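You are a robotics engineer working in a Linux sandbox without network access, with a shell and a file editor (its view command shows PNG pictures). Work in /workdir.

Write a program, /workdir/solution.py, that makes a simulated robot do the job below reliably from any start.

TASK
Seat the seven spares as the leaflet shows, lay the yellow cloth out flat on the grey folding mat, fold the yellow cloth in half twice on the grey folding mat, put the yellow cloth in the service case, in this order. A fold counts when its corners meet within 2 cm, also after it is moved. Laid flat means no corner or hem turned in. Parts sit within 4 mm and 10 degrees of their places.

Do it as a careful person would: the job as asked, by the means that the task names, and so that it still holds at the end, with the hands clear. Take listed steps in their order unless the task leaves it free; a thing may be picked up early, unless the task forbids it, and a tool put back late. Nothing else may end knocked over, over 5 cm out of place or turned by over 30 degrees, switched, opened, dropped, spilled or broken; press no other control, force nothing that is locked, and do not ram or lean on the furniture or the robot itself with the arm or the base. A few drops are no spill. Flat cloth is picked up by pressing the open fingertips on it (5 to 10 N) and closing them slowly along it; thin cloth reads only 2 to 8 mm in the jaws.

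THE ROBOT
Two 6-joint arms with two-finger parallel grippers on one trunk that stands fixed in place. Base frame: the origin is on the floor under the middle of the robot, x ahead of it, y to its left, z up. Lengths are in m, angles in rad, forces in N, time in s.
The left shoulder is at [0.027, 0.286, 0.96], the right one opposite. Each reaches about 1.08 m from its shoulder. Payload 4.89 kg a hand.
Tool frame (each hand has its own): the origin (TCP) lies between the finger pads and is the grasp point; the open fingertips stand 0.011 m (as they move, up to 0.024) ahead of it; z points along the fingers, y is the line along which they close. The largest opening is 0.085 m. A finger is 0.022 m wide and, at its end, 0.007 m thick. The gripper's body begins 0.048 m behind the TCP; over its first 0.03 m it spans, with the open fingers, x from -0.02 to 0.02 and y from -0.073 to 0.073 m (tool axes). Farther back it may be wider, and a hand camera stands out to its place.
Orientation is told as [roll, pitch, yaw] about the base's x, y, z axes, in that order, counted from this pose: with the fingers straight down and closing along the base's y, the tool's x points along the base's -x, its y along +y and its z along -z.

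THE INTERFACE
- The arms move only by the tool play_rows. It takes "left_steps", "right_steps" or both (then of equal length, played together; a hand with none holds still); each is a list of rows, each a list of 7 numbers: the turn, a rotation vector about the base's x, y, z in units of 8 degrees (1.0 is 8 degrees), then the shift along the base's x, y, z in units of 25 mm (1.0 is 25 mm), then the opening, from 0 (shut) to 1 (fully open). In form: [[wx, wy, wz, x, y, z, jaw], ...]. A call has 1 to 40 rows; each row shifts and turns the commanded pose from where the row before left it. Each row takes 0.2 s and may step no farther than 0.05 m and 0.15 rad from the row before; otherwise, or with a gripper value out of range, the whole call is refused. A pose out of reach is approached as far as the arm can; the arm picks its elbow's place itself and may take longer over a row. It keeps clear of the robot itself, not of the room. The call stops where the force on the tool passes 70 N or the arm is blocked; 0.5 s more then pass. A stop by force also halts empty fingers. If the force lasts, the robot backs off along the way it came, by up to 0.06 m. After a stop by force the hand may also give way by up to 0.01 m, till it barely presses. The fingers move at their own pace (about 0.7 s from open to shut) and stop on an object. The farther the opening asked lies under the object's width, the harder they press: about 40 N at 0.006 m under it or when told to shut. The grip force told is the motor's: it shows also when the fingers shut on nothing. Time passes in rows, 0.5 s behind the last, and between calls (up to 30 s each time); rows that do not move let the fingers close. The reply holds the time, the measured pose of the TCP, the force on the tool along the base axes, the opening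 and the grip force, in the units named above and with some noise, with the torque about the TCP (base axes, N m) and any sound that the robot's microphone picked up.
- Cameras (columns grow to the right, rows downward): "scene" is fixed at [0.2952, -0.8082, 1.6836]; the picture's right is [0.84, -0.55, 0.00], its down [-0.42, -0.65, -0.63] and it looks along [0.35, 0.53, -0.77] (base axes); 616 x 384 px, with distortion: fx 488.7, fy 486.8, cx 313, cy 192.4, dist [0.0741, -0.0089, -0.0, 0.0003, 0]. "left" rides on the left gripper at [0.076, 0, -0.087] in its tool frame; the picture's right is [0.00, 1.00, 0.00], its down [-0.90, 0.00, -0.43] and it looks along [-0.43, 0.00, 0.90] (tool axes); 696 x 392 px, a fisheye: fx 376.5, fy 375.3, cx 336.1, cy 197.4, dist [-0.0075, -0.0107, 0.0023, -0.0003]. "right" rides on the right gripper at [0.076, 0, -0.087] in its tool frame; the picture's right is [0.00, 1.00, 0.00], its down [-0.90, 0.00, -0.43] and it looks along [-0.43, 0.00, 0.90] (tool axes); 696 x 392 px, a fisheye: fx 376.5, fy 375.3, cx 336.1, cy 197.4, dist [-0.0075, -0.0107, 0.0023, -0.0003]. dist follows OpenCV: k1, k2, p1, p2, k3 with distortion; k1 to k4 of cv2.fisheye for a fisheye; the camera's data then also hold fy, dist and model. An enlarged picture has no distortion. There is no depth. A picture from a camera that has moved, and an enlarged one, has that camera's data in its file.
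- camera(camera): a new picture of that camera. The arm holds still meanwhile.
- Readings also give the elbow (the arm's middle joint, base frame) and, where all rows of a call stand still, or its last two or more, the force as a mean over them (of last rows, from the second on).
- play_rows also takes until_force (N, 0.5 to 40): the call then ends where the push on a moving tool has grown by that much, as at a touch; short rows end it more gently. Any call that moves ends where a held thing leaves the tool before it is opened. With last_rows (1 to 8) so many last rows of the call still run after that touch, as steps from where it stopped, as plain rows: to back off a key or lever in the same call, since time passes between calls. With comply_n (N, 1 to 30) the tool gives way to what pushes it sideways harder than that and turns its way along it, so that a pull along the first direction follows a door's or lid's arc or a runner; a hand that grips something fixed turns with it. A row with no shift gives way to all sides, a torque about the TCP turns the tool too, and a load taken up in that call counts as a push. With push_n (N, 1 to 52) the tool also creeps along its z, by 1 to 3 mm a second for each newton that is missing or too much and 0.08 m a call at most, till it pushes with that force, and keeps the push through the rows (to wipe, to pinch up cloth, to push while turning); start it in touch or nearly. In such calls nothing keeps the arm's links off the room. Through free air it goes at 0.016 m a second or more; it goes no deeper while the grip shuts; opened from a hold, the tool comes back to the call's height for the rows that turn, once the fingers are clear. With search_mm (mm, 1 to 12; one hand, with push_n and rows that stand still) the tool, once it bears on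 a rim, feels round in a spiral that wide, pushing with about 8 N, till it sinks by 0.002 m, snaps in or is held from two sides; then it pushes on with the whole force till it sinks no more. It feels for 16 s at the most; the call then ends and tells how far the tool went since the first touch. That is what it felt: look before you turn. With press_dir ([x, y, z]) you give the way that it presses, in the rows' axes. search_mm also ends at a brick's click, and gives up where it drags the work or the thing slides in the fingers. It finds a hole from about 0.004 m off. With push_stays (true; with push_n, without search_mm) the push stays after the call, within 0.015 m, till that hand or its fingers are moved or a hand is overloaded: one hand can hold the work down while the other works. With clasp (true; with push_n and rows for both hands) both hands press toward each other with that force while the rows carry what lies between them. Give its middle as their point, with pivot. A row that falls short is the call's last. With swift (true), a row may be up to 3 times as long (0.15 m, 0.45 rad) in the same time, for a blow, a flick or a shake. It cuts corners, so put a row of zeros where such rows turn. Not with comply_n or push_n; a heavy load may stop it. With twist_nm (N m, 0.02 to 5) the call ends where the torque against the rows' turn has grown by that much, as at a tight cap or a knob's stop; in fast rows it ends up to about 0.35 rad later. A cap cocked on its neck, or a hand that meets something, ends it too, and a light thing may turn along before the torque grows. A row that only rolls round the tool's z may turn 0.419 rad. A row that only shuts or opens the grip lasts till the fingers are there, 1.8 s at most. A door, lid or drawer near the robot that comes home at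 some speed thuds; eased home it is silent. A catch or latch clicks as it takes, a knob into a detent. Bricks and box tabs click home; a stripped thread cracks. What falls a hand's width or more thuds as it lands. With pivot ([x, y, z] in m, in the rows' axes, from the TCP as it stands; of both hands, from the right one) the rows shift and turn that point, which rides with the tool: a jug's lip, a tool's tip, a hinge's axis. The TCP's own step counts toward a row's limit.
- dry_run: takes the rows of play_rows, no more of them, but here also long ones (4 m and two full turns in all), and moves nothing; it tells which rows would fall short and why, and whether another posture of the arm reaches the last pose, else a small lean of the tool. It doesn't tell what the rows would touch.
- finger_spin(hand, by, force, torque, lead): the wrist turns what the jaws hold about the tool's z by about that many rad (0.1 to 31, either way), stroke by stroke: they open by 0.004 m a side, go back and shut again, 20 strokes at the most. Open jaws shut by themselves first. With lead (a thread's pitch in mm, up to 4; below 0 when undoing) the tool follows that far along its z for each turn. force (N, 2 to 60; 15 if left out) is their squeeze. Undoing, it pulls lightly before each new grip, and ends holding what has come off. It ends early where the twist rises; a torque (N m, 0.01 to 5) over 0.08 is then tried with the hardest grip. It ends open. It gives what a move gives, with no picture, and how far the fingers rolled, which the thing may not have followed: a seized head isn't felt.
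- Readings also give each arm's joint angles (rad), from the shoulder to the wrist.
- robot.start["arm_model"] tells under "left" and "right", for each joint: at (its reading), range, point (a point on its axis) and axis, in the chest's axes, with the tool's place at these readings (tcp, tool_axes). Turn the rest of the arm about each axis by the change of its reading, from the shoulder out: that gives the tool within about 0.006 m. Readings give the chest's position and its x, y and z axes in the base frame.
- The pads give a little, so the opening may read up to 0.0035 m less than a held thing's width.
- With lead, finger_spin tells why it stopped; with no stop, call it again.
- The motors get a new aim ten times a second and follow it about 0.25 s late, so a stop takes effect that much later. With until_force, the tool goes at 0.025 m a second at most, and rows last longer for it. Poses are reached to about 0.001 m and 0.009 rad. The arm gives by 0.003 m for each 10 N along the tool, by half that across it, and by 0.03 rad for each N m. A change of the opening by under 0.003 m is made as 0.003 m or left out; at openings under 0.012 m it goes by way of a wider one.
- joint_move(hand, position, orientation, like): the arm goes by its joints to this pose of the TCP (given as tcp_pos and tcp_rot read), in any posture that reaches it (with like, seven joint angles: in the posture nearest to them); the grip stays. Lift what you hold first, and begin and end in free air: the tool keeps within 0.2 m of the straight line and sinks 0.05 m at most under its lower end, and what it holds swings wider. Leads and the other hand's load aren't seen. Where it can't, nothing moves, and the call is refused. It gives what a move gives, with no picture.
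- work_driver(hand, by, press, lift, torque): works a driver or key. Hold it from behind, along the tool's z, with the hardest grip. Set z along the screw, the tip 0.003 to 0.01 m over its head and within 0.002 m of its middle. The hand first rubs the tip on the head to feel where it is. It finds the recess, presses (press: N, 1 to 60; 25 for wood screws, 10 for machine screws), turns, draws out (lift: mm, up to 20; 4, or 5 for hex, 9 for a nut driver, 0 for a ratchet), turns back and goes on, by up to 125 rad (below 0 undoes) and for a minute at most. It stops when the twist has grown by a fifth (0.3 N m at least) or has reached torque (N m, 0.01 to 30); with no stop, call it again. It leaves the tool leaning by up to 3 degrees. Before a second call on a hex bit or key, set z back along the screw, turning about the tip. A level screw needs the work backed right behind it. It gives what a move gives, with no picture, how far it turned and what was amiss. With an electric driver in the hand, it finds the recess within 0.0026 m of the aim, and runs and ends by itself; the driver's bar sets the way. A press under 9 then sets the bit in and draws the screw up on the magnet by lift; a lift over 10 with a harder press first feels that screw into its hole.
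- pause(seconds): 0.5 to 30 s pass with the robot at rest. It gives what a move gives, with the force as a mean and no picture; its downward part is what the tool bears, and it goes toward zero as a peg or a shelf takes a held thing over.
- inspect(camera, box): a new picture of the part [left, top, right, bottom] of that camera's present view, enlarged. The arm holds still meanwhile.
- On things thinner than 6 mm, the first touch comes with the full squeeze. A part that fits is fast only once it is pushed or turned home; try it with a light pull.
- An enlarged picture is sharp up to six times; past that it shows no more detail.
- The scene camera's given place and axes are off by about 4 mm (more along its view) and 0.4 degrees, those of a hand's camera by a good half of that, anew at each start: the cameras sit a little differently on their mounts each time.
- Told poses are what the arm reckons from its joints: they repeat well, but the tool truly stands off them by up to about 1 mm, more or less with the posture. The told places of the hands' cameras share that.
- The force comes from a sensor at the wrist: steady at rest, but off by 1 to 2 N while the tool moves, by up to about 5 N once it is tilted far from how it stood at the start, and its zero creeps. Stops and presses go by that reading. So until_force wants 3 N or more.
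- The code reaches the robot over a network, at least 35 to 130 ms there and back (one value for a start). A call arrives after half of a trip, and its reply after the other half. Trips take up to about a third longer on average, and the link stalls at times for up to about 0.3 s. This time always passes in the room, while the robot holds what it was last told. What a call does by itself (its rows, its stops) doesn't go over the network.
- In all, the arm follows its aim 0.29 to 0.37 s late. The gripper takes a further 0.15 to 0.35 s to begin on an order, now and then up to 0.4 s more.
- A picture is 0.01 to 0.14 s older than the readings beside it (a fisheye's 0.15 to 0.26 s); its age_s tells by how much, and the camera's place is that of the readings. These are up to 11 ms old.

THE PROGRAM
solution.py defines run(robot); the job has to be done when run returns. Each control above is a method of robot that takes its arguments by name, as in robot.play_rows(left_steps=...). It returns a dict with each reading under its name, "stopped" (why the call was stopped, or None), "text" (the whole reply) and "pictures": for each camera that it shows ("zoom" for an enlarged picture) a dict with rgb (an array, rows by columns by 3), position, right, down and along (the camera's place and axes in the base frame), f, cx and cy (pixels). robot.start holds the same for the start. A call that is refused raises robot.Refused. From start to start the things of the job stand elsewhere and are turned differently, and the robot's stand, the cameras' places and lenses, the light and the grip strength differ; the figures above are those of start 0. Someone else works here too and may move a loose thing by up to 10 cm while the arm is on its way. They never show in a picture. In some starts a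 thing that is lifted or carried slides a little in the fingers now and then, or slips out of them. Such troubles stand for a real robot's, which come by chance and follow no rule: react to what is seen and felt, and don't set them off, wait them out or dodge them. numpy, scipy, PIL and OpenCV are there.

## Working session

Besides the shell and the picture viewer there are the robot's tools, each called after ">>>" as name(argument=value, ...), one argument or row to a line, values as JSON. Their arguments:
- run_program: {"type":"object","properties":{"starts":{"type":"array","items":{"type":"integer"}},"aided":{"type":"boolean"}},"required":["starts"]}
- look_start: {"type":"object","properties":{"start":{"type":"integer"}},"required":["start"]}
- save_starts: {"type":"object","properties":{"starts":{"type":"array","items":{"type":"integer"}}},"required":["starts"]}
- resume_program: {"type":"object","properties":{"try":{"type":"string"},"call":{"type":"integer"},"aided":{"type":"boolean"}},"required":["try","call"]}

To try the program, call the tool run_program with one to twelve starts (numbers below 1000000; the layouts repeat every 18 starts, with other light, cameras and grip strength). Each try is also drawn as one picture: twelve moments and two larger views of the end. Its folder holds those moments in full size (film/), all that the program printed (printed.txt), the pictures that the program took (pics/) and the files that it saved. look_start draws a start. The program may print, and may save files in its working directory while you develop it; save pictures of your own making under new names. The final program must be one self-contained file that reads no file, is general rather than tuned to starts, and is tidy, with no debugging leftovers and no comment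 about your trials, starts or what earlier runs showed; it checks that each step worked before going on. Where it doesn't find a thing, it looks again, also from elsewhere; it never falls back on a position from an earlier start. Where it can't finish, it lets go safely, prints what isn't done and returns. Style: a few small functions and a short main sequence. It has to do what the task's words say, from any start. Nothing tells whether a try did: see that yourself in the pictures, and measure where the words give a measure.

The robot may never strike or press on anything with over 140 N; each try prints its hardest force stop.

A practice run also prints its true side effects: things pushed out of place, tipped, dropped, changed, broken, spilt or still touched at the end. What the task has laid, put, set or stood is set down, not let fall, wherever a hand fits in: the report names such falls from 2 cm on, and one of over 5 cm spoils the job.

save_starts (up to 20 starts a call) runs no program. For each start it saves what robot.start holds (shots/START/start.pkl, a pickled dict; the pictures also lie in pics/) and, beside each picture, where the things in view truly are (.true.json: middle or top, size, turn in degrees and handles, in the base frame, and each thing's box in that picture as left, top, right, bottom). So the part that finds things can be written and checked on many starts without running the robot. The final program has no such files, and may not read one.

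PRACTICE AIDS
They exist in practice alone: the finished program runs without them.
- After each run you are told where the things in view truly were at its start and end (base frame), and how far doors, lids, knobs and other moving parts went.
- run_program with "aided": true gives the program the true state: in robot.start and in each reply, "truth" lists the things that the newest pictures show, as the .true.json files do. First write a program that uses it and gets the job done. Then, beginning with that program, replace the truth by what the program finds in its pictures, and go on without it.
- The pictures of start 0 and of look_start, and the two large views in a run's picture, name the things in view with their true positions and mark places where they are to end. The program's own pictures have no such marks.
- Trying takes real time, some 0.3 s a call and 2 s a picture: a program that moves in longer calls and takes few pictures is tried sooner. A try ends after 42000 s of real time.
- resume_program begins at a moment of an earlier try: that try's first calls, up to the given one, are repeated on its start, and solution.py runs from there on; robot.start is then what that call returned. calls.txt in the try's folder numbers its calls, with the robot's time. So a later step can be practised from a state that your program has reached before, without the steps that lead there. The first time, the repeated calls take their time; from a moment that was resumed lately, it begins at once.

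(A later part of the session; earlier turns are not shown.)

>>> run_program(
  starts=[72,73,74,75,77,79,80,81,85,86,88,89],
  aided=true,
)

```text
start 72: the program ran to its end; ended at 932 s after 460 calls; force stops 0; side effects: none; picture: runs/095_start72/film.png
truly, at the start (base frame, m): oil bottle middle [0.934, -0.503, 0.782], turned -118.0 degrees; grease pot middle [0.675, -0.454, 0.762], turned -106.0 degrees; filter cartridge middle [0.686, -0.575, 0.764], turned 101.0 degrees; spare relay middle [0.744, -0.593, 0.762], turned -172.0 degrees; shock absorber middle [0.751, -0.52, 0.77], turned -180.0 degrees; suction cup middle [0.637, -0.559, 0.761], turned 163.0 degrees; suction cup middle [0.776, -0.453, 0.761], turned 144.0 degrees; yellow cloth middle [0.683, 0.315, 0.757], its own corners [[0.713, 0.378, 0.741], [0.668, 0.319, 0.741], [0.639, 0.185, 0.741], [0.685, 0.328, 0.776]], 21% lying open; grey folding mat top [0.688, -0.007, 0.742], turned -90.0 degrees; case top [0.611, -0.3, 0.744], turned -90.0 degrees; service case middle [0.67, -0.3, 0.752], turned -90.0 degrees; leaflet middle [1.011, -0.241, 0.873], turned -93.0 degrees
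truly, at the end (base frame, m): oil bottle middle [0.934, -0.503, 0.782], turned -118.0 degrees; grease pot middle [0.675, -0.454, 0.762], turned -106.0 degrees; filter cartridge middle [0.686, -0.575, 0.764], turned 101.0 degrees; spare relay middle [0.744, -0.593, 0.762], turned -172.0 degrees; shock absorber middle [0.751, -0.52, 0.77], turned -180.0 degrees; suction cup middle [0.637, -0.559, 0.761], turned 163.0 degrees; suction cup middle [0.776, -0.453, 0.761], turned 144.0 degrees; yellow cloth middle [0.716, -0.028, 0.749], its own corners [[0.808, 0.07, 0.752], [0.58, 0.069, 0.755], [0.638, -0.098, 0.764], [0.805, -0.125, 0.759]], 67% lying open; grey folding mat top [0.688, -0.007, 0.742], turned -90.0 degrees; case top [0.611, -0.3, 0.744], turned -90.0 degrees; service case middle [0.67, -0.3, 0.752], turned -90.0 degrees; leaflet middle [1.011, -0.241, 0.873], turned -93.0 degrees
not done: the cloth could not be laid flat

start 73: the program ran to its end; ended at 990 s after 471 calls; force stops 0; side effects: none; picture: runs/095_start73/film.png
truly, at the start (base frame, m): oil bottle middle [0.94, -0.318, 0.782], turned -106.0 degrees; grease pot middle [0.653, -0.298, 0.762], turned 153.0 degrees; filter cartridge middle [0.619, -0.382, 0.764], turned -80.0 degrees; spare relay middle [0.674, -0.489, 0.762], turned -115.0 degrees; shock absorber middle [0.721, -0.434, 0.77], turned 25.0 degrees; suction cup middle [0.855, -0.425, 0.761], turned -136.0 degrees; suction cup middle [0.769, -0.311, 0.761], turned -42.0 degrees; yellow cloth middle [0.759, 0.424, 0.756], its own corners [[0.757, 0.506, 0.741], [0.727, 0.438, 0.742], [0.779, 0.29, 0.743], [0.815, 0.422, 0.741]], 22% lying open; grey folding mat top [0.788, 0.143, 0.742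], turned -90.0 degrees; case top [0.711, -0.15, 0.744], turned -90.0 degrees; service case middle [0.77, -0.15, 0.752], turned -90.0 degrees
truly, at the end (base frame, m): oil bottle middle [0.94, -0.318, 0.782], turned -106.0 degrees; grease pot middle [0.653, -0.298, 0.762], turned 153.0 degrees; filter cartridge middle [0.619, -0.382, 0.764], turned -80.0 degrees; spare relay middle [0.674, -0.489, 0.762], turned -115.0 degrees; shock absorber middle [0.721, -0.434, 0.77], turned 25.0 degrees; suction cup middle [0.855, -0.425, 0.761], turned -136.0 degrees; suction cup middle [0.769, -0.311, 0.761], turned -42.0 degrees; yellow cloth middle [0.774, 0.147, 0.744], its own corners [[0.908, 0.022, 0.753], [0.636, 0.013, 0.743], [0.644, 0.291, 0.745], [0.917, 0.271, 0.75]], 96% lying open; grey folding mat top [0.788, 0.143, 0.742], turned -90.0 degrees; case top [0.711, -0.15, 0.744], turned -90.0 degrees; service case middle [0.77, -0.15, 0.752], turned -90.0 degrees; leaflet middle [1.109, -0.19, 0.873], turned -98.0 degrees
not done: the cloth could not be laid flat

start 74: the program ran to its end; ended at 553 s after 266 calls; force stops 0; side effects: none; picture: runs/095_start74/film.png
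truly, at the start (base frame, m): oil bottle middle [0.721, -0.407, 0.782], turned 119.0 degrees; grease pot middle [0.813, -0.306, 0.762], turned 61.0 degrees; filter cartridge middle [0.666, -0.454, 0.764], turned -89.0 degrees; spare relay middle [0.462, -0.425, 0.762], turned 104.0 degrees; shock absorber middle [0.487, -0.337, 0.77], turned 34.0 degrees; suction cup middle [0.615, -0.368, 0.761], turned 58.0 degrees; suction cup middle [0.552, -0.362, 0.761], turned -19.0 degrees; yellow cloth middle [0.602, 0.429, 0.756], its own corners [[0.614, 0.514, 0.741], [0.58, 0.437, 0.741], [0.576, 0.295, 0.743], [0.517, 0.454, 0.744]], 29% lying open; grey folding mat top [0.638, 0.143, 0.742], turned -90.0 degrees; case top [0.561, -0.15, 0.744], turned -90.0 degrees; service case middle [0.62, -0.15, 0.752], turned -90.0 degrees; leaflet middle [0.997, -0.173, 0.873], turned -91.0 degrees
truly, at the end (base frame, m): oil bottle middle [0.721, -0.407, 0.782], turned 119.0 degrees; grease pot middle [0.813, -0.306, 0.762], turned 61.0 degrees; filter cartridge middle [0.666, -0.454, 0.764], turned -89.0 degrees; spare relay middle [0.462, -0.425, 0.762], turned 104.0 degrees; shock absorber middle [0.487, -0.337, 0.77], turned 34.0 degrees; suction cup middle [0.615, -0.368, 0.761], turned 58.0 degrees; suction cup middle [0.552, -0.362, 0.761], turned -19.0 degrees; yellow cloth middle [0.556, -0.163, 0.749], its own corners [[0.612, -0.096, 0.747], [0.614, -0.101, 0.752], [0.629, -0.104, 0.753], [0.627, -0.106, 0.751]], 27% lying open; grey folding mat top [0.638, 0.143, 0.742], turned -90.0 degrees; case top [0.561, -0.15, 0.744], turned -90.0 degrees; yellow plug middle [0.612, 0.814, 0.747], turned -90.0 degrees; service case middle [0.62, -0.15, 0.752], turned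 -90.0 degrees
not done: the cloth could not be folded and stowed

start 75: the program ran to its end; ended at 723 s after 357 calls; force stops 0; side effects: none; picture: runs/095_start75/film.png
truly, at the start (base frame, m): oil bottle middle [0.897, -0.367, 0.782], turned -72.0 degrees; grease pot middle [0.801, -0.446, 0.762], turned -34.0 degrees; filter cartridge middle [0.823, -0.366, 0.764], turned 146.0 degrees; spare relay middle [0.675, -0.389, 0.762], turned -39.0 degrees; shock absorber middle [0.879, -0.519, 0.77], turned 53.0 degrees; suction cup middle [0.674, -0.519, 0.761], turned -158.0 degrees; suction cup middle [0.975, -0.364, 0.761], turned 104.0 degrees; yellow cloth middle [0.827, 0.386, 0.758], its own corners [[0.811, 0.461, 0.741], [0.803, 0.382, 0.743], [0.812, 0.254, 0.743], [0.818, 0.41, 0.8]], 20% lying open; grey folding mat top [0.788, 0.093, 0.742], turned -90.0 degrees; case top [0.711, -0.2, 0.744], turned -90.0 degrees
truly, at the end (base frame, m): oil bottle middle [0.897, -0.367, 0.782], turned -72.0 degrees; grease pot middle [0.801, -0.446, 0.762], turned -34.0 degrees; filter cartridge middle [0.823, -0.366, 0.764], turned 146.0 degrees; spare relay middle [0.675, -0.389, 0.762], turned -39.0 degrees; shock absorber middle [0.879, -0.519, 0.77], turned 53.0 degrees; suction cup middle [0.674, -0.519, 0.761], turned -158.0 degrees; suction cup middle [0.975, -0.364, 0.761], turned 104.0 degrees; yellow cloth middle [0.71, -0.205, 0.75], its own corners [[0.767, -0.137, 0.756], [0.762, -0.15, 0.745], [0.777, -0.147, 0.752], [0.779, -0.148, 0.755]], 26% lying open; grey folding mat top [0.788, 0.093, 0.742], turned -90.0 degrees; case top [0.711, -0.2, 0.744], turned -90.0 degrees; yellow plug middle [0.762, 0.764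, 0.747], turned -90.0 degrees; service case middle [0.77, -0.2, 0.752], turned -90.0 degrees

start 77: the program ran to its end; ended at 626 s after 314 calls; force stops 0; side effects: none; picture: runs/095_start77/film.png
truly, at the start (base frame, m): oil bottle middle [0.745, -0.353, 0.782], turned -79.0 degrees; grease pot middle [0.556, -0.467, 0.762], turned -44.0 degrees; filter cartridge middle [0.623, -0.359, 0.764], turned -164.0 degrees; spare relay middle [0.72, -0.419, 0.762], turned -159.0 degrees; shock absorber middle [0.656, -0.448, 0.77], turned -2.0 degrees; suction cup middle [0.812, -0.382, 0.761], turned -62.0 degrees; suction cup middle [0.687, -0.347, 0.761], turned 118.0 degrees; yellow cloth middle [0.692, 0.316, 0.759], its own corners [[0.726, 0.387, 0.741], [0.675, 0.313, 0.742], [0.617, 0.207, 0.743], [0.639, 0.377, 0.745]], 27% lying open; grey folding mat top [0.688, 0.093, 0.742], turned -90.0 degrees; case top [0.611, -0.2, 0.744], turned -90.0 degrees; service case middle [0.67, -0.2, 0.752], turned -90.0 degrees; leaflet middle [0.985, -0.148, 0.873], turned -90.0 degrees
truly, at the end (base frame, m): oil bottle middle [0.745, -0.353, 0.782], turned -79.0 degrees; grease pot middle [0.556, -0.467, 0.762], turned -44.0 degrees; filter cartridge middle [0.623, -0.359, 0.764], turned -164.0 degrees; spare relay middle [0.72, -0.419, 0.762], turned -159.0 degrees; shock absorber middle [0.656, -0.448, 0.77], turned -2.0 degrees; suction cup middle [0.812, -0.382, 0.761], turned -62.0 degrees; suction cup middle [0.687, -0.347, 0.761], turned 118.0 degrees; yellow cloth middle [0.674, 0.095, 0.745], its own corners [[0.808, -0.024, 0.748], [0.551, -0.03, 0.754], [0.539, 0.233, 0.75], [0.804, 0.222, 0.761]], 93% lying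 open; grey folding mat top [0.688, 0.093, 0.742], turned -90.0 degrees; case top [0.611, -0.2, 0.744], turned -90.0 degrees; leaflet middle [0.985, -0.148, 0.873], turned -90.0 degrees; service case middle [0.67, -0.2, 0.752], turned -90.0 degrees
not done: the cloth could not be laid flat

start 79: the program ran to its end; ended at 623 s after 299 calls; force stops 0; side effects: none; picture: runs/095_start79/film.png
truly, at the start (base frame, m): oil bottle middle [0.706, -0.586, 0.782], turned 12.0 degrees; grease pot middle [0.834, -0.428, 0.762], turned 146.0 degrees; filter cartridge middle [0.678, -0.408, 0.764], turned -180.0 degrees; spare relay middle [0.714, -0.457, 0.762], turned 127.0 degrees; shock absorber middle [0.579, -0.393, 0.77], turned -14.0 degrees; suction cup middle [0.63, -0.455, 0.761], turned 70.0 degrees; suction cup middle [0.784, -0.562, 0.761], turned -161.0 degrees; yellow cloth middle [0.682, 0.306, 0.756], its own corners [[0.669, 0.399, 0.741], [0.664, 0.311, 0.741], [0.666, 0.165, 0.743], [0.779, 0.339, 0.741]], 31% lying open; grey folding mat top [0.738, 0.043, 0.742], turned -90.0 degrees; case top [0.661, -0.25, 0.744], turned -90.0 degrees; service case middle [0.72, -0.25, 0.752], turned -90.0 degrees
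truly, at the end (base frame, m): oil bottle middle [0.706, -0.586, 0.782], turned 12.0 degrees; grease pot middle [0.834, -0.428, 0.762], turned 146.0 degrees; filter cartridge middle [0.678, -0.408, 0.764], turned -180.0 degrees; spare relay middle [0.714, -0.457, 0.762], turned 127.0 degrees; shock absorber middle [0.579, -0.393, 0.77], turned -14.0 degrees; suction cup middle [0.63, -0.455, 0.761], turned 70.0 degrees; suction cup middle [0.784, -0.562, 0.761], turned -161.0 degrees; yellow cloth middle [0.729, 0.039, 0.744], its own corners [[0.603, -0.099, 0.757], [0.585, 0.166, 0.743], [0.841, 0.179, 0.758], [0.871, -0.078, 0.743]], 95% lying open; grey folding mat top [0.738, 0.043, 0.742], turned -90.0 degrees; case top [0.661, -0.25, 0.744], turned -90.0 degrees; service case middle [0.72, -0.25, 0.752], turned -90.0 degrees; leaflet middle [1.076, -0.16, 0.873], turned -85.0 degrees
not done: the cloth could not be laid flat

start 80: the program ran to its end; ended at 620 s after 322 calls; force stops 0; side effects: none; picture: runs/095_start80/film.png
truly, at the start (base frame, m): oil bottle middle [0.915, -0.437, 0.782], turned -35.0 degrees; grease pot middle [0.866, -0.615, 0.762], turned 156.0 degrees; filter cartridge middle [0.664, -0.47, 0.764], turned -76.0 degrees; spare relay middle [0.787, -0.508, 0.762], turned 1.0 degrees; shock absorber middle [0.716, -0.5, 0.77], turned 161.0 degrees; suction cup middle [0.672, -0.546, 0.761], turned 86.0 degrees; suction cup middle [0.764, -0.58, 0.761], turned 141.0 degrees; yellow cloth middle [0.817, 0.244, 0.756], its own corners [[0.833, 0.31, 0.741], [0.793, 0.241, 0.742], [0.776, 0.12, 0.749], [0.844, 0.246, 0.774]], 20% lying open; grey folding mat top [0.788, -0.007, 0.742], turned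 -90.0 degrees; case top [0.711, -0.3, 0.744], turned -90.0 degrees; service case middle [0.77, -0.3, 0.752], turned -90.0 degrees
truly, at the end (base frame, m): oil bottle middle [0.915, -0.437, 0.782], turned -35.0 degrees; grease pot middle [0.866, -0.615, 0.762], turned 156.0 degrees; filter cartridge middle [0.664, -0.47, 0.764], turned -76.0 degrees; spare relay middle [0.787, -0.508, 0.762], turned 1.0 degrees; shock absorber middle [0.716, -0.5, 0.77], turned 161.0 degrees; suction cup middle [0.672, -0.546, 0.761], turned 86.0 degrees; suction cup middle [0.764, -0.58, 0.761], turned 141.0 degrees; yellow cloth middle [0.855, -0.03, 0.748], its own corners [[0.857, -0.203, 0.741], [0.701, 0.001, 0.743], [0.906, 0.126, 0.776], [0.85, -0.103, 0.751]], 59% lying open; grey folding mat top [0.788, -0.007, 0.742], turned -90.0 degrees; case top [0.711, -0.3, 0.744], turned -90.0 degrees; service case middle [0.77, -0.3, 0.752], turned -90.0 degrees; yellow plug middle [0.762, 0.664, 0.747], turned -90.0 degrees; leaflet middle [1.098, -0.283, 0.873], turned -93.0 degrees
not done: the cloth could not be laid flat

start 81: the program ran to its end; ended at 729 s after 348 calls; force stops 0; side effects: none; picture: runs/095_start81/film.png
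truly, at the start (base frame, m): oil bottle middle [0.596, -0.418, 0.782], turned -74.0 degrees; grease pot middle [0.727, -0.577, 0.762], turned 83.0 degrees; filter cartridge middle [0.535, -0.46, 0.764], turned -36.0 degrees; spare relay middle [0.771, -0.384, 0.762], turned -3.0 degrees; shock absorber middle [0.689, -0.383, 0.77], turned -36.0 degrees; suction cup middle [0.827, -0.437, 0.761], turned 128.0 degrees; suction cup middle [0.541, -0.405, 0.761], turned -92.0 degrees; yellow cloth middle [0.605, 0.3, 0.759], its own corners [[0.656, 0.361, 0.741], [0.65, 0.301, 0.741], [0.52, 0.244, 0.741], [0.649, 0.259, 0.741]], 24% lying open; grey folding mat top [0.688, 0.043, 0.742], turned -90.0 degrees; case top [0.611, -0.25, 0.744], turned -90.0 degrees; service case middle [0.67, -0.25, 0.752], turned -90.0 degrees
truly, at the end (base frame, m): oil bottle middle [0.596, -0.418, 0.782], turned -74.0 degrees; grease pot middle [0.727, -0.577, 0.762], turned 83.0 degrees; filter cartridge middle [0.535, -0.46, 0.764], turned -36.0 degrees; spare relay middle [0.771, -0.384, 0.762], turned -3.0 degrees; shock absorber middle [0.689, -0.383, 0.77], turned -36.0 degrees; suction cup middle [0.827, -0.437, 0.761], turned 128.0 degrees; suction cup middle [0.541, -0.405, 0.761], turned -92.0 degrees; yellow cloth middle [0.61, -0.259, 0.751], its own corners [[0.678, -0.208, 0.759], [0.678, -0.204, 0.757], [0.671, -0.189, 0.755], [0.651, -0.176, 0.747]], 27% lying open; grey folding mat top [0.688, 0.043, 0.742], turned -90.0 degrees; case top [0.611, -0.25, 0.744], turned -90.0 degrees; yellow plug middle [0.662, 0.714, 0.747], turned -90.0 degrees; service case middle [0.67, -0.25, 0.752], turned -90.0 degrees
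not done: the cloth could not be folded and stowed

start 85: the program ran to its end; ended at 1104 s after 521 calls; force stops 0; side effects: none; picture: runs/095_start85/film.png
truly, at the start (base frame, m): oil bottle middle [0.629, -0.302, 0.782], turned 110.0 degrees; grease pot middle [0.757, -0.445, 0.762], turned -88.0 degrees; filter cartridge middle [0.938, -0.156, 0.764], turned -130.0 degrees; spare relay middle [0.847, -0.306, 0.762], turned -53.0 degrees; shock absorber middle [0.693, -0.402, 0.77], turned -120.0 degrees; suction cup middle [0.921, -0.241, 0.761], turned -131.0 degrees; suction cup middle [0.77, -0.298, 0.761], turned 11.0 degrees; yellow cloth middle [0.667, 0.476, 0.757], its own corners [[0.698, 0.539, 0.741], [0.663, 0.471, 0.741], [0.618, 0.352, 0.748], [0.591, 0.523, 0.741]], 27% lying open; grey folding mat top [0.738, 0.193, 0.742], turned -90.0 degrees; case top [0.661, -0.1, 0.744], turned -90.0 degrees; service case middle [0.72, -0.1, 0.752], turned -90.0 degrees
truly, at the end (base frame, m): oil bottle middle [0.629, -0.302, 0.782], turned 110.0 degrees; grease pot middle [0.757, -0.445, 0.762], turned -88.0 degrees; filter cartridge middle [0.938, -0.156, 0.764], turned -130.0 degrees; spare relay middle [0.847, -0.306, 0.762], turned -53.0 degrees; shock absorber middle [0.693, -0.402, 0.77], turned -120.0 degrees; suction cup middle [0.921, -0.241, 0.761], turned -131.0 degrees; suction cup middle [0.77, -0.298, 0.761], turned 11.0 degrees; yellow cloth middle [0.648, -0.103, 0.752], its own corners [[0.714, -0.03, 0.752], [0.71, -0.037, 0.752], [0.7, -0.033, 0.745], [0.69, -0.053, 0.755]], 25% lying open; grey folding mat top [0.738, 0.193, 0.742], turned -90.0 degrees; case top [0.661, -0.1, 0.744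], turned -90.0 degrees; yellow plug middle [0.712, 0.864, 0.747], turned -90.0 degrees; service case middle [0.72, -0.1, 0.752], turned -90.0 degrees

start 86: the program ran to its end; ended at 567 s after 275 calls; force stops 0; side effects: none; picture: runs/095_start86/film.png
truly, at the start (base frame, m): oil bottle middle [0.74, -0.381, 0.782], turned -55.0 degrees; grease pot middle [0.772, -0.297, 0.762], turned 154.0 degrees; filter cartridge middle [0.901, -0.245, 0.764], turned 14.0 degrees; spare relay middle [0.696, -0.284, 0.762], turned 16.0 degrees; shock absorber middle [0.582, -0.279, 0.77], turned -59.0 degrees; suction cup middle [0.528, -0.294, 0.761], turned 20.0 degrees; suction cup middle [0.531, -0.45, 0.761], turned 20.0 degrees; yellow cloth middle [0.675, 0.438, 0.757], its own corners [[0.701, 0.497, 0.741], [0.661, 0.436, 0.742], [0.589, 0.335, 0.743], [0.711, 0.442, 0.769]], 20% lying open; grey folding mat top [0.688, 0.193, 0.742], turned -90.0 degrees; case top [0.611, -0.1, 0.744], turned -90.0 degrees; service case middle [0.67, -0.1, 0.752], turned -90.0 degrees
truly, at the end (base frame, m): oil bottle middle [0.74, -0.381, 0.782], turned -55.0 degrees; grease pot middle [0.772, -0.297, 0.762], turned 154.0 degrees; filter cartridge middle [0.901, -0.245, 0.764], turned 14.0 degrees; spare relay middle [0.696, -0.284, 0.762], turned 16.0 degrees; shock absorber middle [0.582, -0.279, 0.77], turned -59.0 degrees; suction cup middle [0.528, -0.294, 0.761], turned 20.0 degrees; suction cup middle [0.531, -0.45, 0.761], turned 20.0 degrees; yellow cloth middle [0.592, -0.1, 0.752], its own corners [[0.682, -0.078, 0.745], [0.682, -0.085, 0.746], [0.654, -0.038, 0.749], [0.627, -0.011, 0.765]], 29% lying open; grey folding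 mat top [0.688, 0.193, 0.742], turned -90.0 degrees; case top [0.611, -0.1, 0.744], turned -90.0 degrees; yellow plug middle [0.662, 0.864, 0.747], turned -90.0 degrees; service case middle [0.67, -0.1, 0.752], turned -90.0 degrees
not done: the cloth could not be folded and stowed

start 88: the program ran to its end; ended at 614 s after 283 calls; force stops 0; side effects: none; picture: runs/095_start88/film.png
truly, at the start (base frame, m): oil bottle middle [0.754, -0.432, 0.782], turned -143.0 degrees; grease pot middle [0.824, -0.38, 0.762], turned 177.0 degrees; filter cartridge middle [0.637, -0.333, 0.764], turned -78.0 degrees; spare relay middle [0.693, -0.33, 0.762], turned -74.0 degrees; shock absorber middle [0.846, -0.465, 0.77], turned -45.0 degrees; suction cup middle [0.656, -0.427, 0.761], turned 129.0 degrees; suction cup middle [0.949, -0.363, 0.761], turned 12.0 degrees; yellow cloth middle [0.826, 0.31, 0.759], its own corners [[0.852, 0.401, 0.741], [0.829, 0.318, 0.741], [0.781, 0.179, 0.743], [0.742, 0.338, 0.741]], 28% lying open; grey folding mat top [0.788, 0.093, 0.742], turned -90.0 degrees; case top [0.711, -0.2, 0.744], turned -90.0 degrees; service case middle [0.77, -0.2, 0.752], turned -90.0 degrees
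truly, at the end (base frame, m): oil bottle middle [0.754, -0.432, 0.782], turned -143.0 degrees; grease pot middle [0.824, -0.38, 0.762], turned 177.0 degrees; filter cartridge middle [0.637, -0.333, 0.764], turned -78.0 degrees; spare relay middle [0.693, -0.33, 0.762], turned -74.0 degrees; shock absorber middle [0.846, -0.465, 0.77], turned -45.0 degrees; suction cup middle [0.656, -0.427, 0.761], turned 129.0 degrees; suction cup middle [0.949, -0.363, 0.761], turned 12.0 degrees; yellow cloth middle [0.701, -0.212, 0.752], its own corners [[0.767, -0.138, 0.745], [0.761, -0.143, 0.756], [0.758, -0.156, 0.745], [0.767, -0.157, 0.746]], 26% lying open; grey folding mat top [0.788, 0.093, 0.742], turned -90.0 degrees; case top [0.711, -0.2, 0.744], turned -90.0 degrees; yellow plug middle [0.762, 0.764, 0.747], turned -90.0 degrees; service case middle [0.77, -0.2, 0.752], turned -90.0 degrees

start 89: the program ran to its end; ended at 478 s after 242 calls; force stops 2, the hardest at 116 N; side effects: none; picture: runs/095_start89/film.png
truly, at the start (base frame, m): oil bottle middle [0.477, -0.294, 0.782], turned -4.0 degrees; grease pot middle [0.381, -0.353, 0.762], turned -58.0 degrees; filter cartridge middle [0.485, -0.496, 0.764], turned 82.0 degrees; spare relay middle [0.562, -0.474, 0.762], turned 3.0 degrees; shock absorber middle [0.65, -0.379, 0.77], turned -166.0 degrees; suction cup middle [0.568, -0.39, 0.761], turned 111.0 degrees; suction cup middle [0.623, -0.282, 0.761], turned -71.0 degrees; yellow cloth middle [0.442, 0.478, 0.756], its own corners [[0.406, 0.552, 0.741], [0.406, 0.464, 0.743], [0.455, 0.348, 0.741], [0.505, 0.466, 0.747]], 23% lying open; grey folding mat top [0.488, 0.143, 0.742], turned -90.0 degrees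; case top [0.411, -0.15, 0.744], turned -90.0 degrees; leaflet middle [0.81, -0.159, 0.873], turned -91.0 degrees; service case middle [0.47, -0.15, 0.752], turned -90.0 degrees
truly, at the end (base frame, m): oil bottle middle [0.477, -0.294, 0.782], turned -4.0 degrees; grease pot middle [0.381, -0.353, 0.762], turned -58.0 degrees; filter cartridge middle [0.485, -0.496, 0.764], turned 82.0 degrees; spare relay middle [0.562, -0.474, 0.762], turned 3.0 degrees; shock absorber middle [0.65, -0.379, 0.77], turned -166.0 degrees; suction cup middle [0.568, -0.39, 0.761], turned 111.0 degrees; suction cup middle [0.623, -0.282, 0.761], turned -71.0 degrees; yellow cloth middle [0.406, -0.172, 0.752], its own corners [[0.474, -0.101, 0.748], [0.463, -0.103, 0.749], [0.459, -0.115, 0.745], [0.482, -0.129, 0.745]], 26% lying open; grey folding mat top [0.488, 0.143, 0.742], turned -90.0 degrees; case top [0.411, -0.15, 0.744], turned -90.0 degrees; yellow plug middle [0.462, 0.814, 0.747], turned -90.0 degrees; service case middle [0.47, -0.15, 0.752], turned -90.0 degrees
not done: the cloth could not be folded and stowed
```

```bash
cd /workdir; ls; ls runs | tail -15; cat src/e_flat.py
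```

```text
b.sh
build.sh
dev
pics
queue.txt
runs
shots
show.sh
show2.sh
solution.py
src
start0
092_start46
093_start46
094_start46
095_start72
095_start73
095_start74
095_start75
095_start77
095_start79
095_start80
095_start81
095_start85
095_start86
095_start88
095_start89


# ---------------------------------------------------------------- handling the cloth

BITE = 0.037
CAP = [1e9]  #D


def cloth_place(scene):
    """Where the flat cloth's middle is to be: on the mat, a little toward where both arms reach best."""
    return scene.mat[:2] + [np.clip(0.3 * (0.6 - scene.mat[0]), -0.012, 0.012), 0]


def far_yaws(scene):
    """The hands' yaws at the far hem. Where the right one must lean, its camera is turned away from the case."""
    return dict(left=-90, right=90 if reaches('right', np.r_[cloth_place(scene) + [0.12, -0.085], TABLE + 0.05], 90, 6) else -90)


def finger_goal(hand, inside, z, opening, slant, tip, yaw, pitch=0):
    """The goal with the outer fingertip inside a tip of the cloth, the lower one z over the mat and the hand slanted outward.
    The slant gives way to the trunk and to the arm's reach."""
    side = np.sign(along(yaw + 90) @ tip.out)
    out = side * along(yaw + 90)
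    if (slant * out)[0] < -5:
        slant = np.clip(slant, *np.array([-1, 1]) * np.interp(tip.at[0] - inside * out[0], [0.37, 0.47], [18, 45]))
    toward = np.sign(along(yaw) @ (tip.at - ARM_ROOT[hand][:2]))
    slants = np.linspace(slant, np.clip(slant, -10, 10), 20)
    for pitch, slant in [(pitch, less) for less in slants] + [(pitch + toward * more, slants[-1]) for more in range(51)]:
        frame = axes(yaw, pitch, -side * slant)
        middle = tip.at - out * (inside + opening / 2 * np.cos(np.radians(slant)))
        rise = z + (opening / 2 + 0.007) * abs(frame[2, 1]) + 0.008 * abs(frame[2, 0])
        point = np.r_[middle, MAT_TOP + rise] - frame[:, 2] * tip_ahead(opening)
        if reaches(hand, point + [0, 0, 0.025], yaw, pitch, -side * slant):
            break
    return dict(p=point, yaw=yaw, tilt=(pitch, -side * slant), w=opening)


def fingers(grips, inside, z, opening=0, slant=0, **leg):
    """A leg of finger goals for grips, which give each hand its tip, its yaw and perhaps a pitch."""
    return {**{hand: finger_goal(hand, inside, z, opening, slant, *grip) for hand, grip in grips.items()}, **leg}


def each(hands, n=None, **goal):
    return {**dict.fromkeys(hands, goal), 'n': n} if n else dict.fromkeys(hands, goal)


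def has_cloth(arms, *hands):
    return all(arms.jaw[hand] == 0 and arms.width(hand) > 0.0009 for hand in hands)


def hand_yaw(hand, tip, usual, scene):
    """The yaw that closes the fingers most nearly across a tip, near the usual one, and what it costs in awkwardness."""
    points = obstacles(scene)

    def cost(yaw):
        pitch = abs(lean(hand, np.r_[tip.at, MAT_TOP + 0.05], yaw, level=True)[0])
        room = clearance(tip.at - 0.015 * tip.out, yaw, 0.042, MAT_TOP, scene)
        camera = norm(points - [*tip.at - 0.076 * along(yaw), TABLE + 0.11 - 0.0015 * pitch]).min()
        return (abs(wrap(yaw - 90 - heading(tip.out), 180)) / 30 + max(0, abs(yaw - usual) - 75) / 30 + max(0, pitch - 20) / 5
                + 9 * (room < 0.003) + 9 * (camera < 0.035))

    yaws = -35 * SIDE[hand] + wrap(heading(tip.out) + np.arange(0, 360, 15) + 35 * SIDE[hand])
    return min((cost(yaw), yaw) for yaw in yaws if abs(yaw + 35 * SIDE[hand]) < 145)[::-1]


def hover(arms, goals):
    """Bring hands from wherever they are to 5 cm over their goals; tells whether they got there."""
    far = {hand: norm((arms.pos(hand) - goal['p'])[:2]) > 0.06 for hand, goal in goals.items()}
    rise = {hand: dict(by=[0, 0, max(0, TABLE + 0.06 + 0.1 * far[hand] - arms.pos(hand)[2])]) for hand in goals}
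    high = [{hand: dict(goals[hand], by=[0, 0, 0.14]) for hand in goals if far[hand]}] * any(far.values())
    return arms.move(rise, *high, {hand: dict(goal, by=[0, 0, 0.05]) for hand, goal in goals.items()})


def close_along(arms, hands, *legs):
    """Press the fingertips on the cloth and shut them along it by way of the legs."""
    arms.move(each(hands, 4), *legs, each(hands, w=0), push_n=7)
    if arms.reading['stopped']:
        arms.move(each(hands, w=0), push_n=7)


def pinch(arms, grips, bite=BITE, thick=0.0012, narrow=0.015):
    """Pinch the cloth at its edge: one finger presses on it while the other, down on the mat, ploughs the edge up against that one."""
    def jaws(opening, z=0.003, **leg):
        slant = min(17, np.degrees(thick / (opening + 0.007)))
        return fingers(empty, bite - opening, z, opening, slant, **leg)

    wide = bite + 0.003
    for _ in range(3):
        empty = {hand: grip for hand, grip in grips.items() if not has_cloth(arms, hand)}
        if not hover(arms, jaws(wide)):
            return False
        empty = {hand: (edge_near(arms, hand, tip), yaw) for hand, (tip, yaw) in empty.items()}
        if any(tip is None for tip, _ in empty.values()):
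            return False
        arms.move(jaws(wide, 0.03))
        arms.move(jaws(wide, 0.009, step=0.005), jaws(wide, step=0.0021), until_force=8)
        if any(arms.pos(hand)[2] > goal['p'][2] + 0.012 for hand, goal in jaws(wide).items()):
            log('   LANDED HIGH')  #D
            arms.move(each(empty, 2, by=[0, 0, 0.04]))
            return False
        close_along(arms, empty, *[jaws(opening, n=2) for opening in np.linspace(wide, 0.015, 4)[1:]], *[jaws(narrow, n=3)] * (narrow < 0.015))
        arms.say('shut', *empty)  #D
        arms.move(each(empty, 2, by=[0, 0, 0.02 if thick < 0.002 else 0.01]))
        arms.say('pinch', *empty)  #D
        if has_cloth(arms, *grips):
            return True
    return False


def release(arms):
    """Lower whatever holds the cloth to the table, open it and lift it clear."""
    for hand in HANDS:
        if arms.jaw[hand] == 0:
            if has_cloth(arms, hand) and arms.pos(hand)[2] > TABLE + 0.05:
                arms.go(hand, dict(p=[*arms.pos(hand)[:2], TABLE + 0.04]), step=0.005, until_force=4)
            arms.go(hand, dict(w=0.04), dict(by=[0, 0, 0.06]))


def visit(arms, scene, tips):
    """For each tip that can be got at, a grip of the nearer hand, with the other one out of its way."""
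    for tip in sorted(tips, key=lambda tip: (tip.at[1] > scene.mat[1] - 0.05, heading(tip.out))):
        hand = 'left' if tip.at[1] > scene.mat[1] - 0.05 else 'right'
        yaw, cost = hand_yaw(hand, tip._replace(at=tip.at + 0.01 * tip.out), arms.angles(hand)[0], scene)
        log('   visit', hand, tip.at, round(heading(tip.out)), round(tip.flaw * 1000), round(yaw), round(cost, 1))  #D
        if cost < 6:
            stand_by(arms, HANDS[hand == 'left'], scene)
            yield {hand: (tip, yaw)}, tip.flaw


def iron(arms, grip, depth):
    """Pin the cloth with one finger, skim outward with the other and press it down on what is turned up."""
    def spread(opening, z=0.002, skim=0.004, **leg):
        return fingers(grip, pin - opening, z, opening, -np.degrees(skim / (opening + 0.007)), **leg)

    pin = np.clip(depth + 0.04, 0.06, 0.09)
    if hover(arms, spread(0.016)):
        arms.move(spread(0.016, 0.015, step=0.02), spread(0.016, n=3))
        strokes = [spread(opening, n=3) for opening in np.linspace(0.016, pin - 0.012, 5)[1:]]
        arms.move(each(grip, 3), *strokes, each(grip, 2), spread(pin - 0.012, skim=0, n=4), each(grip, 3), push_n=6)
        arms.move(each(grip, 3, by=[0, 0, 0.05]))


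def uncurl(arms, grip, height, pile=0):
    """Bend a raised corner the other way: press its tip down and push it back a little, so that the cloth behind it arches.
    The inner finger stands higher by the pile of further layers under it."""
    def at(more, z, opening=0.026, **leg):
        return fingers(grip, inside + more, z + pile / 2, opening, np.degrees(pile / (opening + 0.007)), **leg)

    inside, push = 0.004 - 0.6 * height, np.clip(height, 0.007, 0.012)
    if hover(arms, at(0.02, 0)):
        arms.move(at(0.02, 0.02, n=2), at(0.016, 0.012, n=2), at(0.002, 0.005, n=4), at(0, 0.004, n=1))
        arms.move(each(grip, 4), at(push, 0.003, 0.026 - push, n=4), each(grip, 4), push_n=6)
        arms.move(each(grip, 3, by=[0, 0, 0.05]))


def press_ear(arms, grip):
    """Flatten a corner that curls downward: press on its arch, coming down inward so that the tip is not tucked under."""
    if hover(arms, fingers(grip, 0.008, 0.004)):
        arms.move(fingers(grip, 0.008, 0.016, n=2), fingers(grip, 0.017, 0.003, n=5))
        arms.move(each(grip, 6), push_n=7)
        arms.move(each(grip, 3, by=[0, 0, 0.05]))


# ---------------------------------------------------------------- laying the cloth flat

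def trail(arms, scene, hand):
    """Let the cloth hang from one hand and draw it out along the mat; tells whether it is still held."""
    def at(y, z):
        return dict(p=[scene.mat[0] - 0.03, scene.mat[1] + y, z], yaw=0)

    here = arms.pos(hand)
    arms.go(hand, dict(p=[*(here[:2] + at(-0.12, 0)['p'][:2]) / 2, TABLE + 0.36]), at(-0.17, TABLE + 0.43), step=0.04)
    if has_cloth(arms, hand):
        arms.go(hand, at(-0.05, TABLE + 0.36), at(0.22, TABLE + 0.08), at(0.28, TABLE + 0.035), step=0.035)
    arms.say('trailed', hand)  #D
    return has_cloth(arms, hand)


def lay(arms, scene, by_corners):
    """Spread the cloth between both hands, let it hang before the table, draw it over the edge onto the mat and let go."""
    start, span = (arms.pos('left') + arms.pos('right'))[:2] / 2, (arms.pos('left') - arms.pos('right'))[:2]
    yaws = dict(left=-90, right=90) if by_corners else far_yaws(scene)
    width, turn = norm(span), wrap(heading(span) - 90)
    edge, (x, y) = scene.mat[0] - 0.218, cloth_place(scene)

    def both(x, z, y=y, skew=0):
        return {hand: dict(p=[*[x, y] + side * along(90 + skew) * width / 2, TABLE + z], yaw=yaws[hand]) for hand, side in SIDE.items()}

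    legs = []
    for part in 0.25, 0.5, 0.75, 1:
        at = start + part * ([edge + 0.1, y] - start)
        legs.append(both(at[0], min(0.34, 0.06 + 0.4 * part), at[1], (1 - part) * turn))
        for hand in HANDS:
            legs[-1][hand]['yaw'] += (1 - part) * (arms.angles(hand)[0] - yaws[hand])
    arms.move(*legs, step=0.04)
    log('   span before %.3f' % width)  #D
    width = max(width, 0.3) if by_corners else width + 0.015
    arms.move(both(edge + 0.1, 0.34), step=0.005, until_force=3)
    arms.say('taut', *HANDS)  #D
    width = arms.pos('left')[1] - arms.pos('right')[1] - 0.005
    log('   span %.3f' % width)  #D
    if has_cloth(arms, *HANDS):
        arms.move(both(edge - 0.04, 0.33), both(edge - 0.04, 0.14))
        arms.move(both(edge + 0.05, 0.08 if by_corners else 0.1), step=0.04)
    if by_corners:
        end, short = x + CLOTH / 2 - np.clip((CLOTH - width) / 2, 0.012, 0.035), both(x + 0.035, 0.05)
        yaws = dict(left=-45, right=45)
        arms.move(dict(short, step=0.035), both(end, 0.04), step=0.02)
    else:
        hems = {hand: (Tip(np.array([x + CLOTH / 2, y + side * width / 2]), along(0)), yaws[hand]) for hand, side in SIDE.items()}
        arms.move(fingers(hems, 0.1, 0.08, step=0.03), fingers(hems, BITE, 0.05, step=0.015))
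        arms.move(each(HANDS, w=OPEN), each(HANDS, 3), each(HANDS, 3, by=[0.02, 0, 0.02]))
    arms.say('laid', *HANDS)  #D


def near_hem(cloth, scene):
    """Grips on the near hem of a cloth that is nearly open, away from its corners, or None if the hands cannot get there."""
    near_right, _, _, near_left = corners_of(cloth)
    turn, length = heading(near_left - near_right) - 90, norm(near_left - near_right)
    tips = {hand: hem_at(near_left, near_right, 0.5 - side * 0.093 / length) for hand, side in SIDE.items()}
    fits = {hand: hand_yaw(hand, tip, far_yaws(scene)[hand] + turn, scene) for hand, tip in tips.items()}
    log('   hem', tips['left'].at, tips['right'].at, fits)  #D
    if length > 0.24 and max(cost for _, cost in fits.values()) < 3:
        return {hand: (tip, fits[hand][0]) for hand, tip in tips.items()}
    return None


def best_pair(cloth, scene, failed):
    """Grips at the two tips most like neighbouring corners, or None."""
    pairs = []
    for a, b in permutations(cloth.tips, 2):
        span = a.at - b.at
        if 0.18 < norm(span) < 0.3 and abs(wrap(heading(span) - 80)) < 90:
            beyond = cross(span, cloth.outline.mean(0) - b.at) < 0
            first, second = (a, b) if beyond else (b, a)
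            hem = np.roll(cloth.outline, -first.index, 0)[:(second.index - first.index) % len(cloth.outline)]
            cost = a.flaw + b.flaw + max(0, abs(norm(span) - CLOTH) - 0.005) / 0.015 + abs(wrap(heading(span) - 90)) / 60
            cost += abs(cross(hem - b.at, unit(span))).max() / 0.015 + 4 * (tries_at(a.at, failed) + tries_at(b.at, failed))
            pairs.append((cost + (not beyond), len(pairs), dict(left=a, right=b), heading(span)))
    for cost, _, tips, way in sorted(pairs)[:4]:
        fits = {hand: hand_yaw(hand, tip, way - 180 * (hand == 'left'), scene) for hand, tip in tips.items()}
        log('   pair %.1f' % cost, tips['left'].at, tips['right'].at, fits)  #D
        if max(cost for _, cost in fits.values()) < 3:
            return {hand: (tip, fits[hand][0]) for hand, tip in tips.items()}
    return None


def best_corner(cloth, scene, last, failed):
    """A grip for one hand at the likeliest corner, far from the last grip if there was one, or None."""
    grips = []
    for tip in cloth.tips:
        hand = 'left' if tip.at[1] > scene.mat[1] - 0.2 and norm(tip.at - ARM_ROOT['left'][:2]) < norm(tip.at - ARM_ROOT['right'][:2]) + 0.15 else 'right'
        yaw, cost = hand_yaw(hand, tip, 0, scene)
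        if cost < 8:
            cost += tip.flaw - sum(norm(tip.at - place) for place in last) / 0.02 + 9 * tries_at(tip.at, failed)
            grips.append((cost, len(grips), {hand: (tip, yaw)}))
    log('   corner', grips and min(grips))  #D
    return min(grips)[2] if grips else None


def neighbour(arms, scene):
    """With the cloth trailing from a corner in the left hand, a grip for the right at the next corner or the hem near it, or None."""
    held = arms.pos('left')[:2]
    cloth = see_cloth(arms, scene, held - [0, 0.2], 'right')
    if cloth is None or norm(cloth.outline - held).max() < 0.3:
        return None
    reach = norm(cloth.outline - held)
    axis, ring = unit(cloth.outline[reach.argmax()] - held), np.flatnonzero(abs(reach - 0.26) < 0.02)
    widest = ring[abs(cross(cloth.outline[ring] - held, axis)).argmax()]
    hem = hem_at(*cloth.outline.take([widest - 8, widest + 8], 0, mode='wrap'), 0.5)._replace(flaw=1.5)
    tip = min([hem] + [tip for tip in cloth.tips if 0.21 < norm(tip.at - held) < 0.28], key=lambda tip: tip.flaw)
    yaw, cost = hand_yaw('right', tip, heading(held - tip.at), scene)
    log('   neighbour', tip, yaw, cost)  #D
    return {'right': (tip, yaw)} if cost < 4 else None


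def in_place(cloth, scene):
    """Whether the cloth lies about square on the mat and within its edges."""
    corners = local(corners_of(cloth), scene.mat)
    return abs(corners).max() < 0.176 and abs(wrap(heading(corners[1] - corners[0]))) < 10


def lies_flat(cloth, scene):
    return in_place(cloth, scene) and abs(sides_of(corners_of(cloth)) - CLOTH - 0.003).max() < 0.011 and not flaws(cloth, 0.018)


def smooth(arms, scene, cloth):
    """Iron out what is turned in on the open cloth and flatten its raised corners; gives the cloth as it then lies."""
    turned_in = flaws(cloth, 0.012, seams(cloth))
    if 0 < len(turned_in) <= 6:
        for job in visit(arms, scene, turned_in):
            iron(arms, *job)
        cloth = find_cloth(arms, scene, cloth_place(scene))
    for again in False, True:
        tips = lies_flat(cloth, scene) and corner_tips(arms, scene, cloth) or []
        tips = [tip for k, tip in enumerate(tips) if tip.flaw > P.raised or tip.flaw < 0.001 and not again and P.press]
        if not tips:
            break
        for grip, height in visit(arms, scene, tips):
            uncurl(arms, grip, height) if height > P.raised else press_ear(arms, grip)
        cloth = find_cloth(arms, scene, cloth_place(scene))
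    return cloth


def flatten(arms, scene, at):
    """Lay the cloth out flat on the mat, taking it up again by better corners, and at last by a hem, until it is."""
    last, failed, areas = [], [], [0]
    for _ in range(30):
        if arms.reading['clock'] > CAP[0]: break  #D
        cloth = find_cloth(arms, scene, at)
        at = cloth_place(scene)
        if cloth.area > 0.93 and in_place(cloth, scene):
            cloth = smooth(arms, scene, cloth)
            if lies_flat(cloth, scene):
                return cloth
        gaining = cloth.area > 0.5 and (len(areas) < 3 or cloth.area > min(0.94 + 0.1 * (len(areas) > 6), max(areas[:-1]) + 0.04))
        hem = gaining and cloth.area > 0.85 and not failed and near_hem(cloth, scene)
        grips = hem or gaining and best_pair(cloth, scene, failed) or best_corner(cloth, scene, last, failed)
        if not grips:
            break
        if len(grips) == 1:
            stand_by(arms, HANDS['left' in grips], scene)
        if not pinch(arms, grips):
            failed += [tip.at for hand, (tip, _) in grips.items() if not has_cloth(arms, hand)]
            release(arms)
            stand_by(arms, 'left', scene)
            scene.case = find_case(arms, scene.filled, scene.case)
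        elif len(grips) == 2:
            lay(arms, scene, not hem)
            last, failed, areas = [], [], areas + [cloth.area]
        else:
            last, failed, areas = [arms.pos(hand)[:2] for hand in grips if trail(arms, scene, hand)], [], [0]
            grips = has_cloth(arms, 'left') and neighbour(arms, scene)
            if grips and pinch(arms, grips):
                lay(arms, scene, True)
                last = []
        release(arms)
    raise Unfinished('the cloth could not be laid flat')
```

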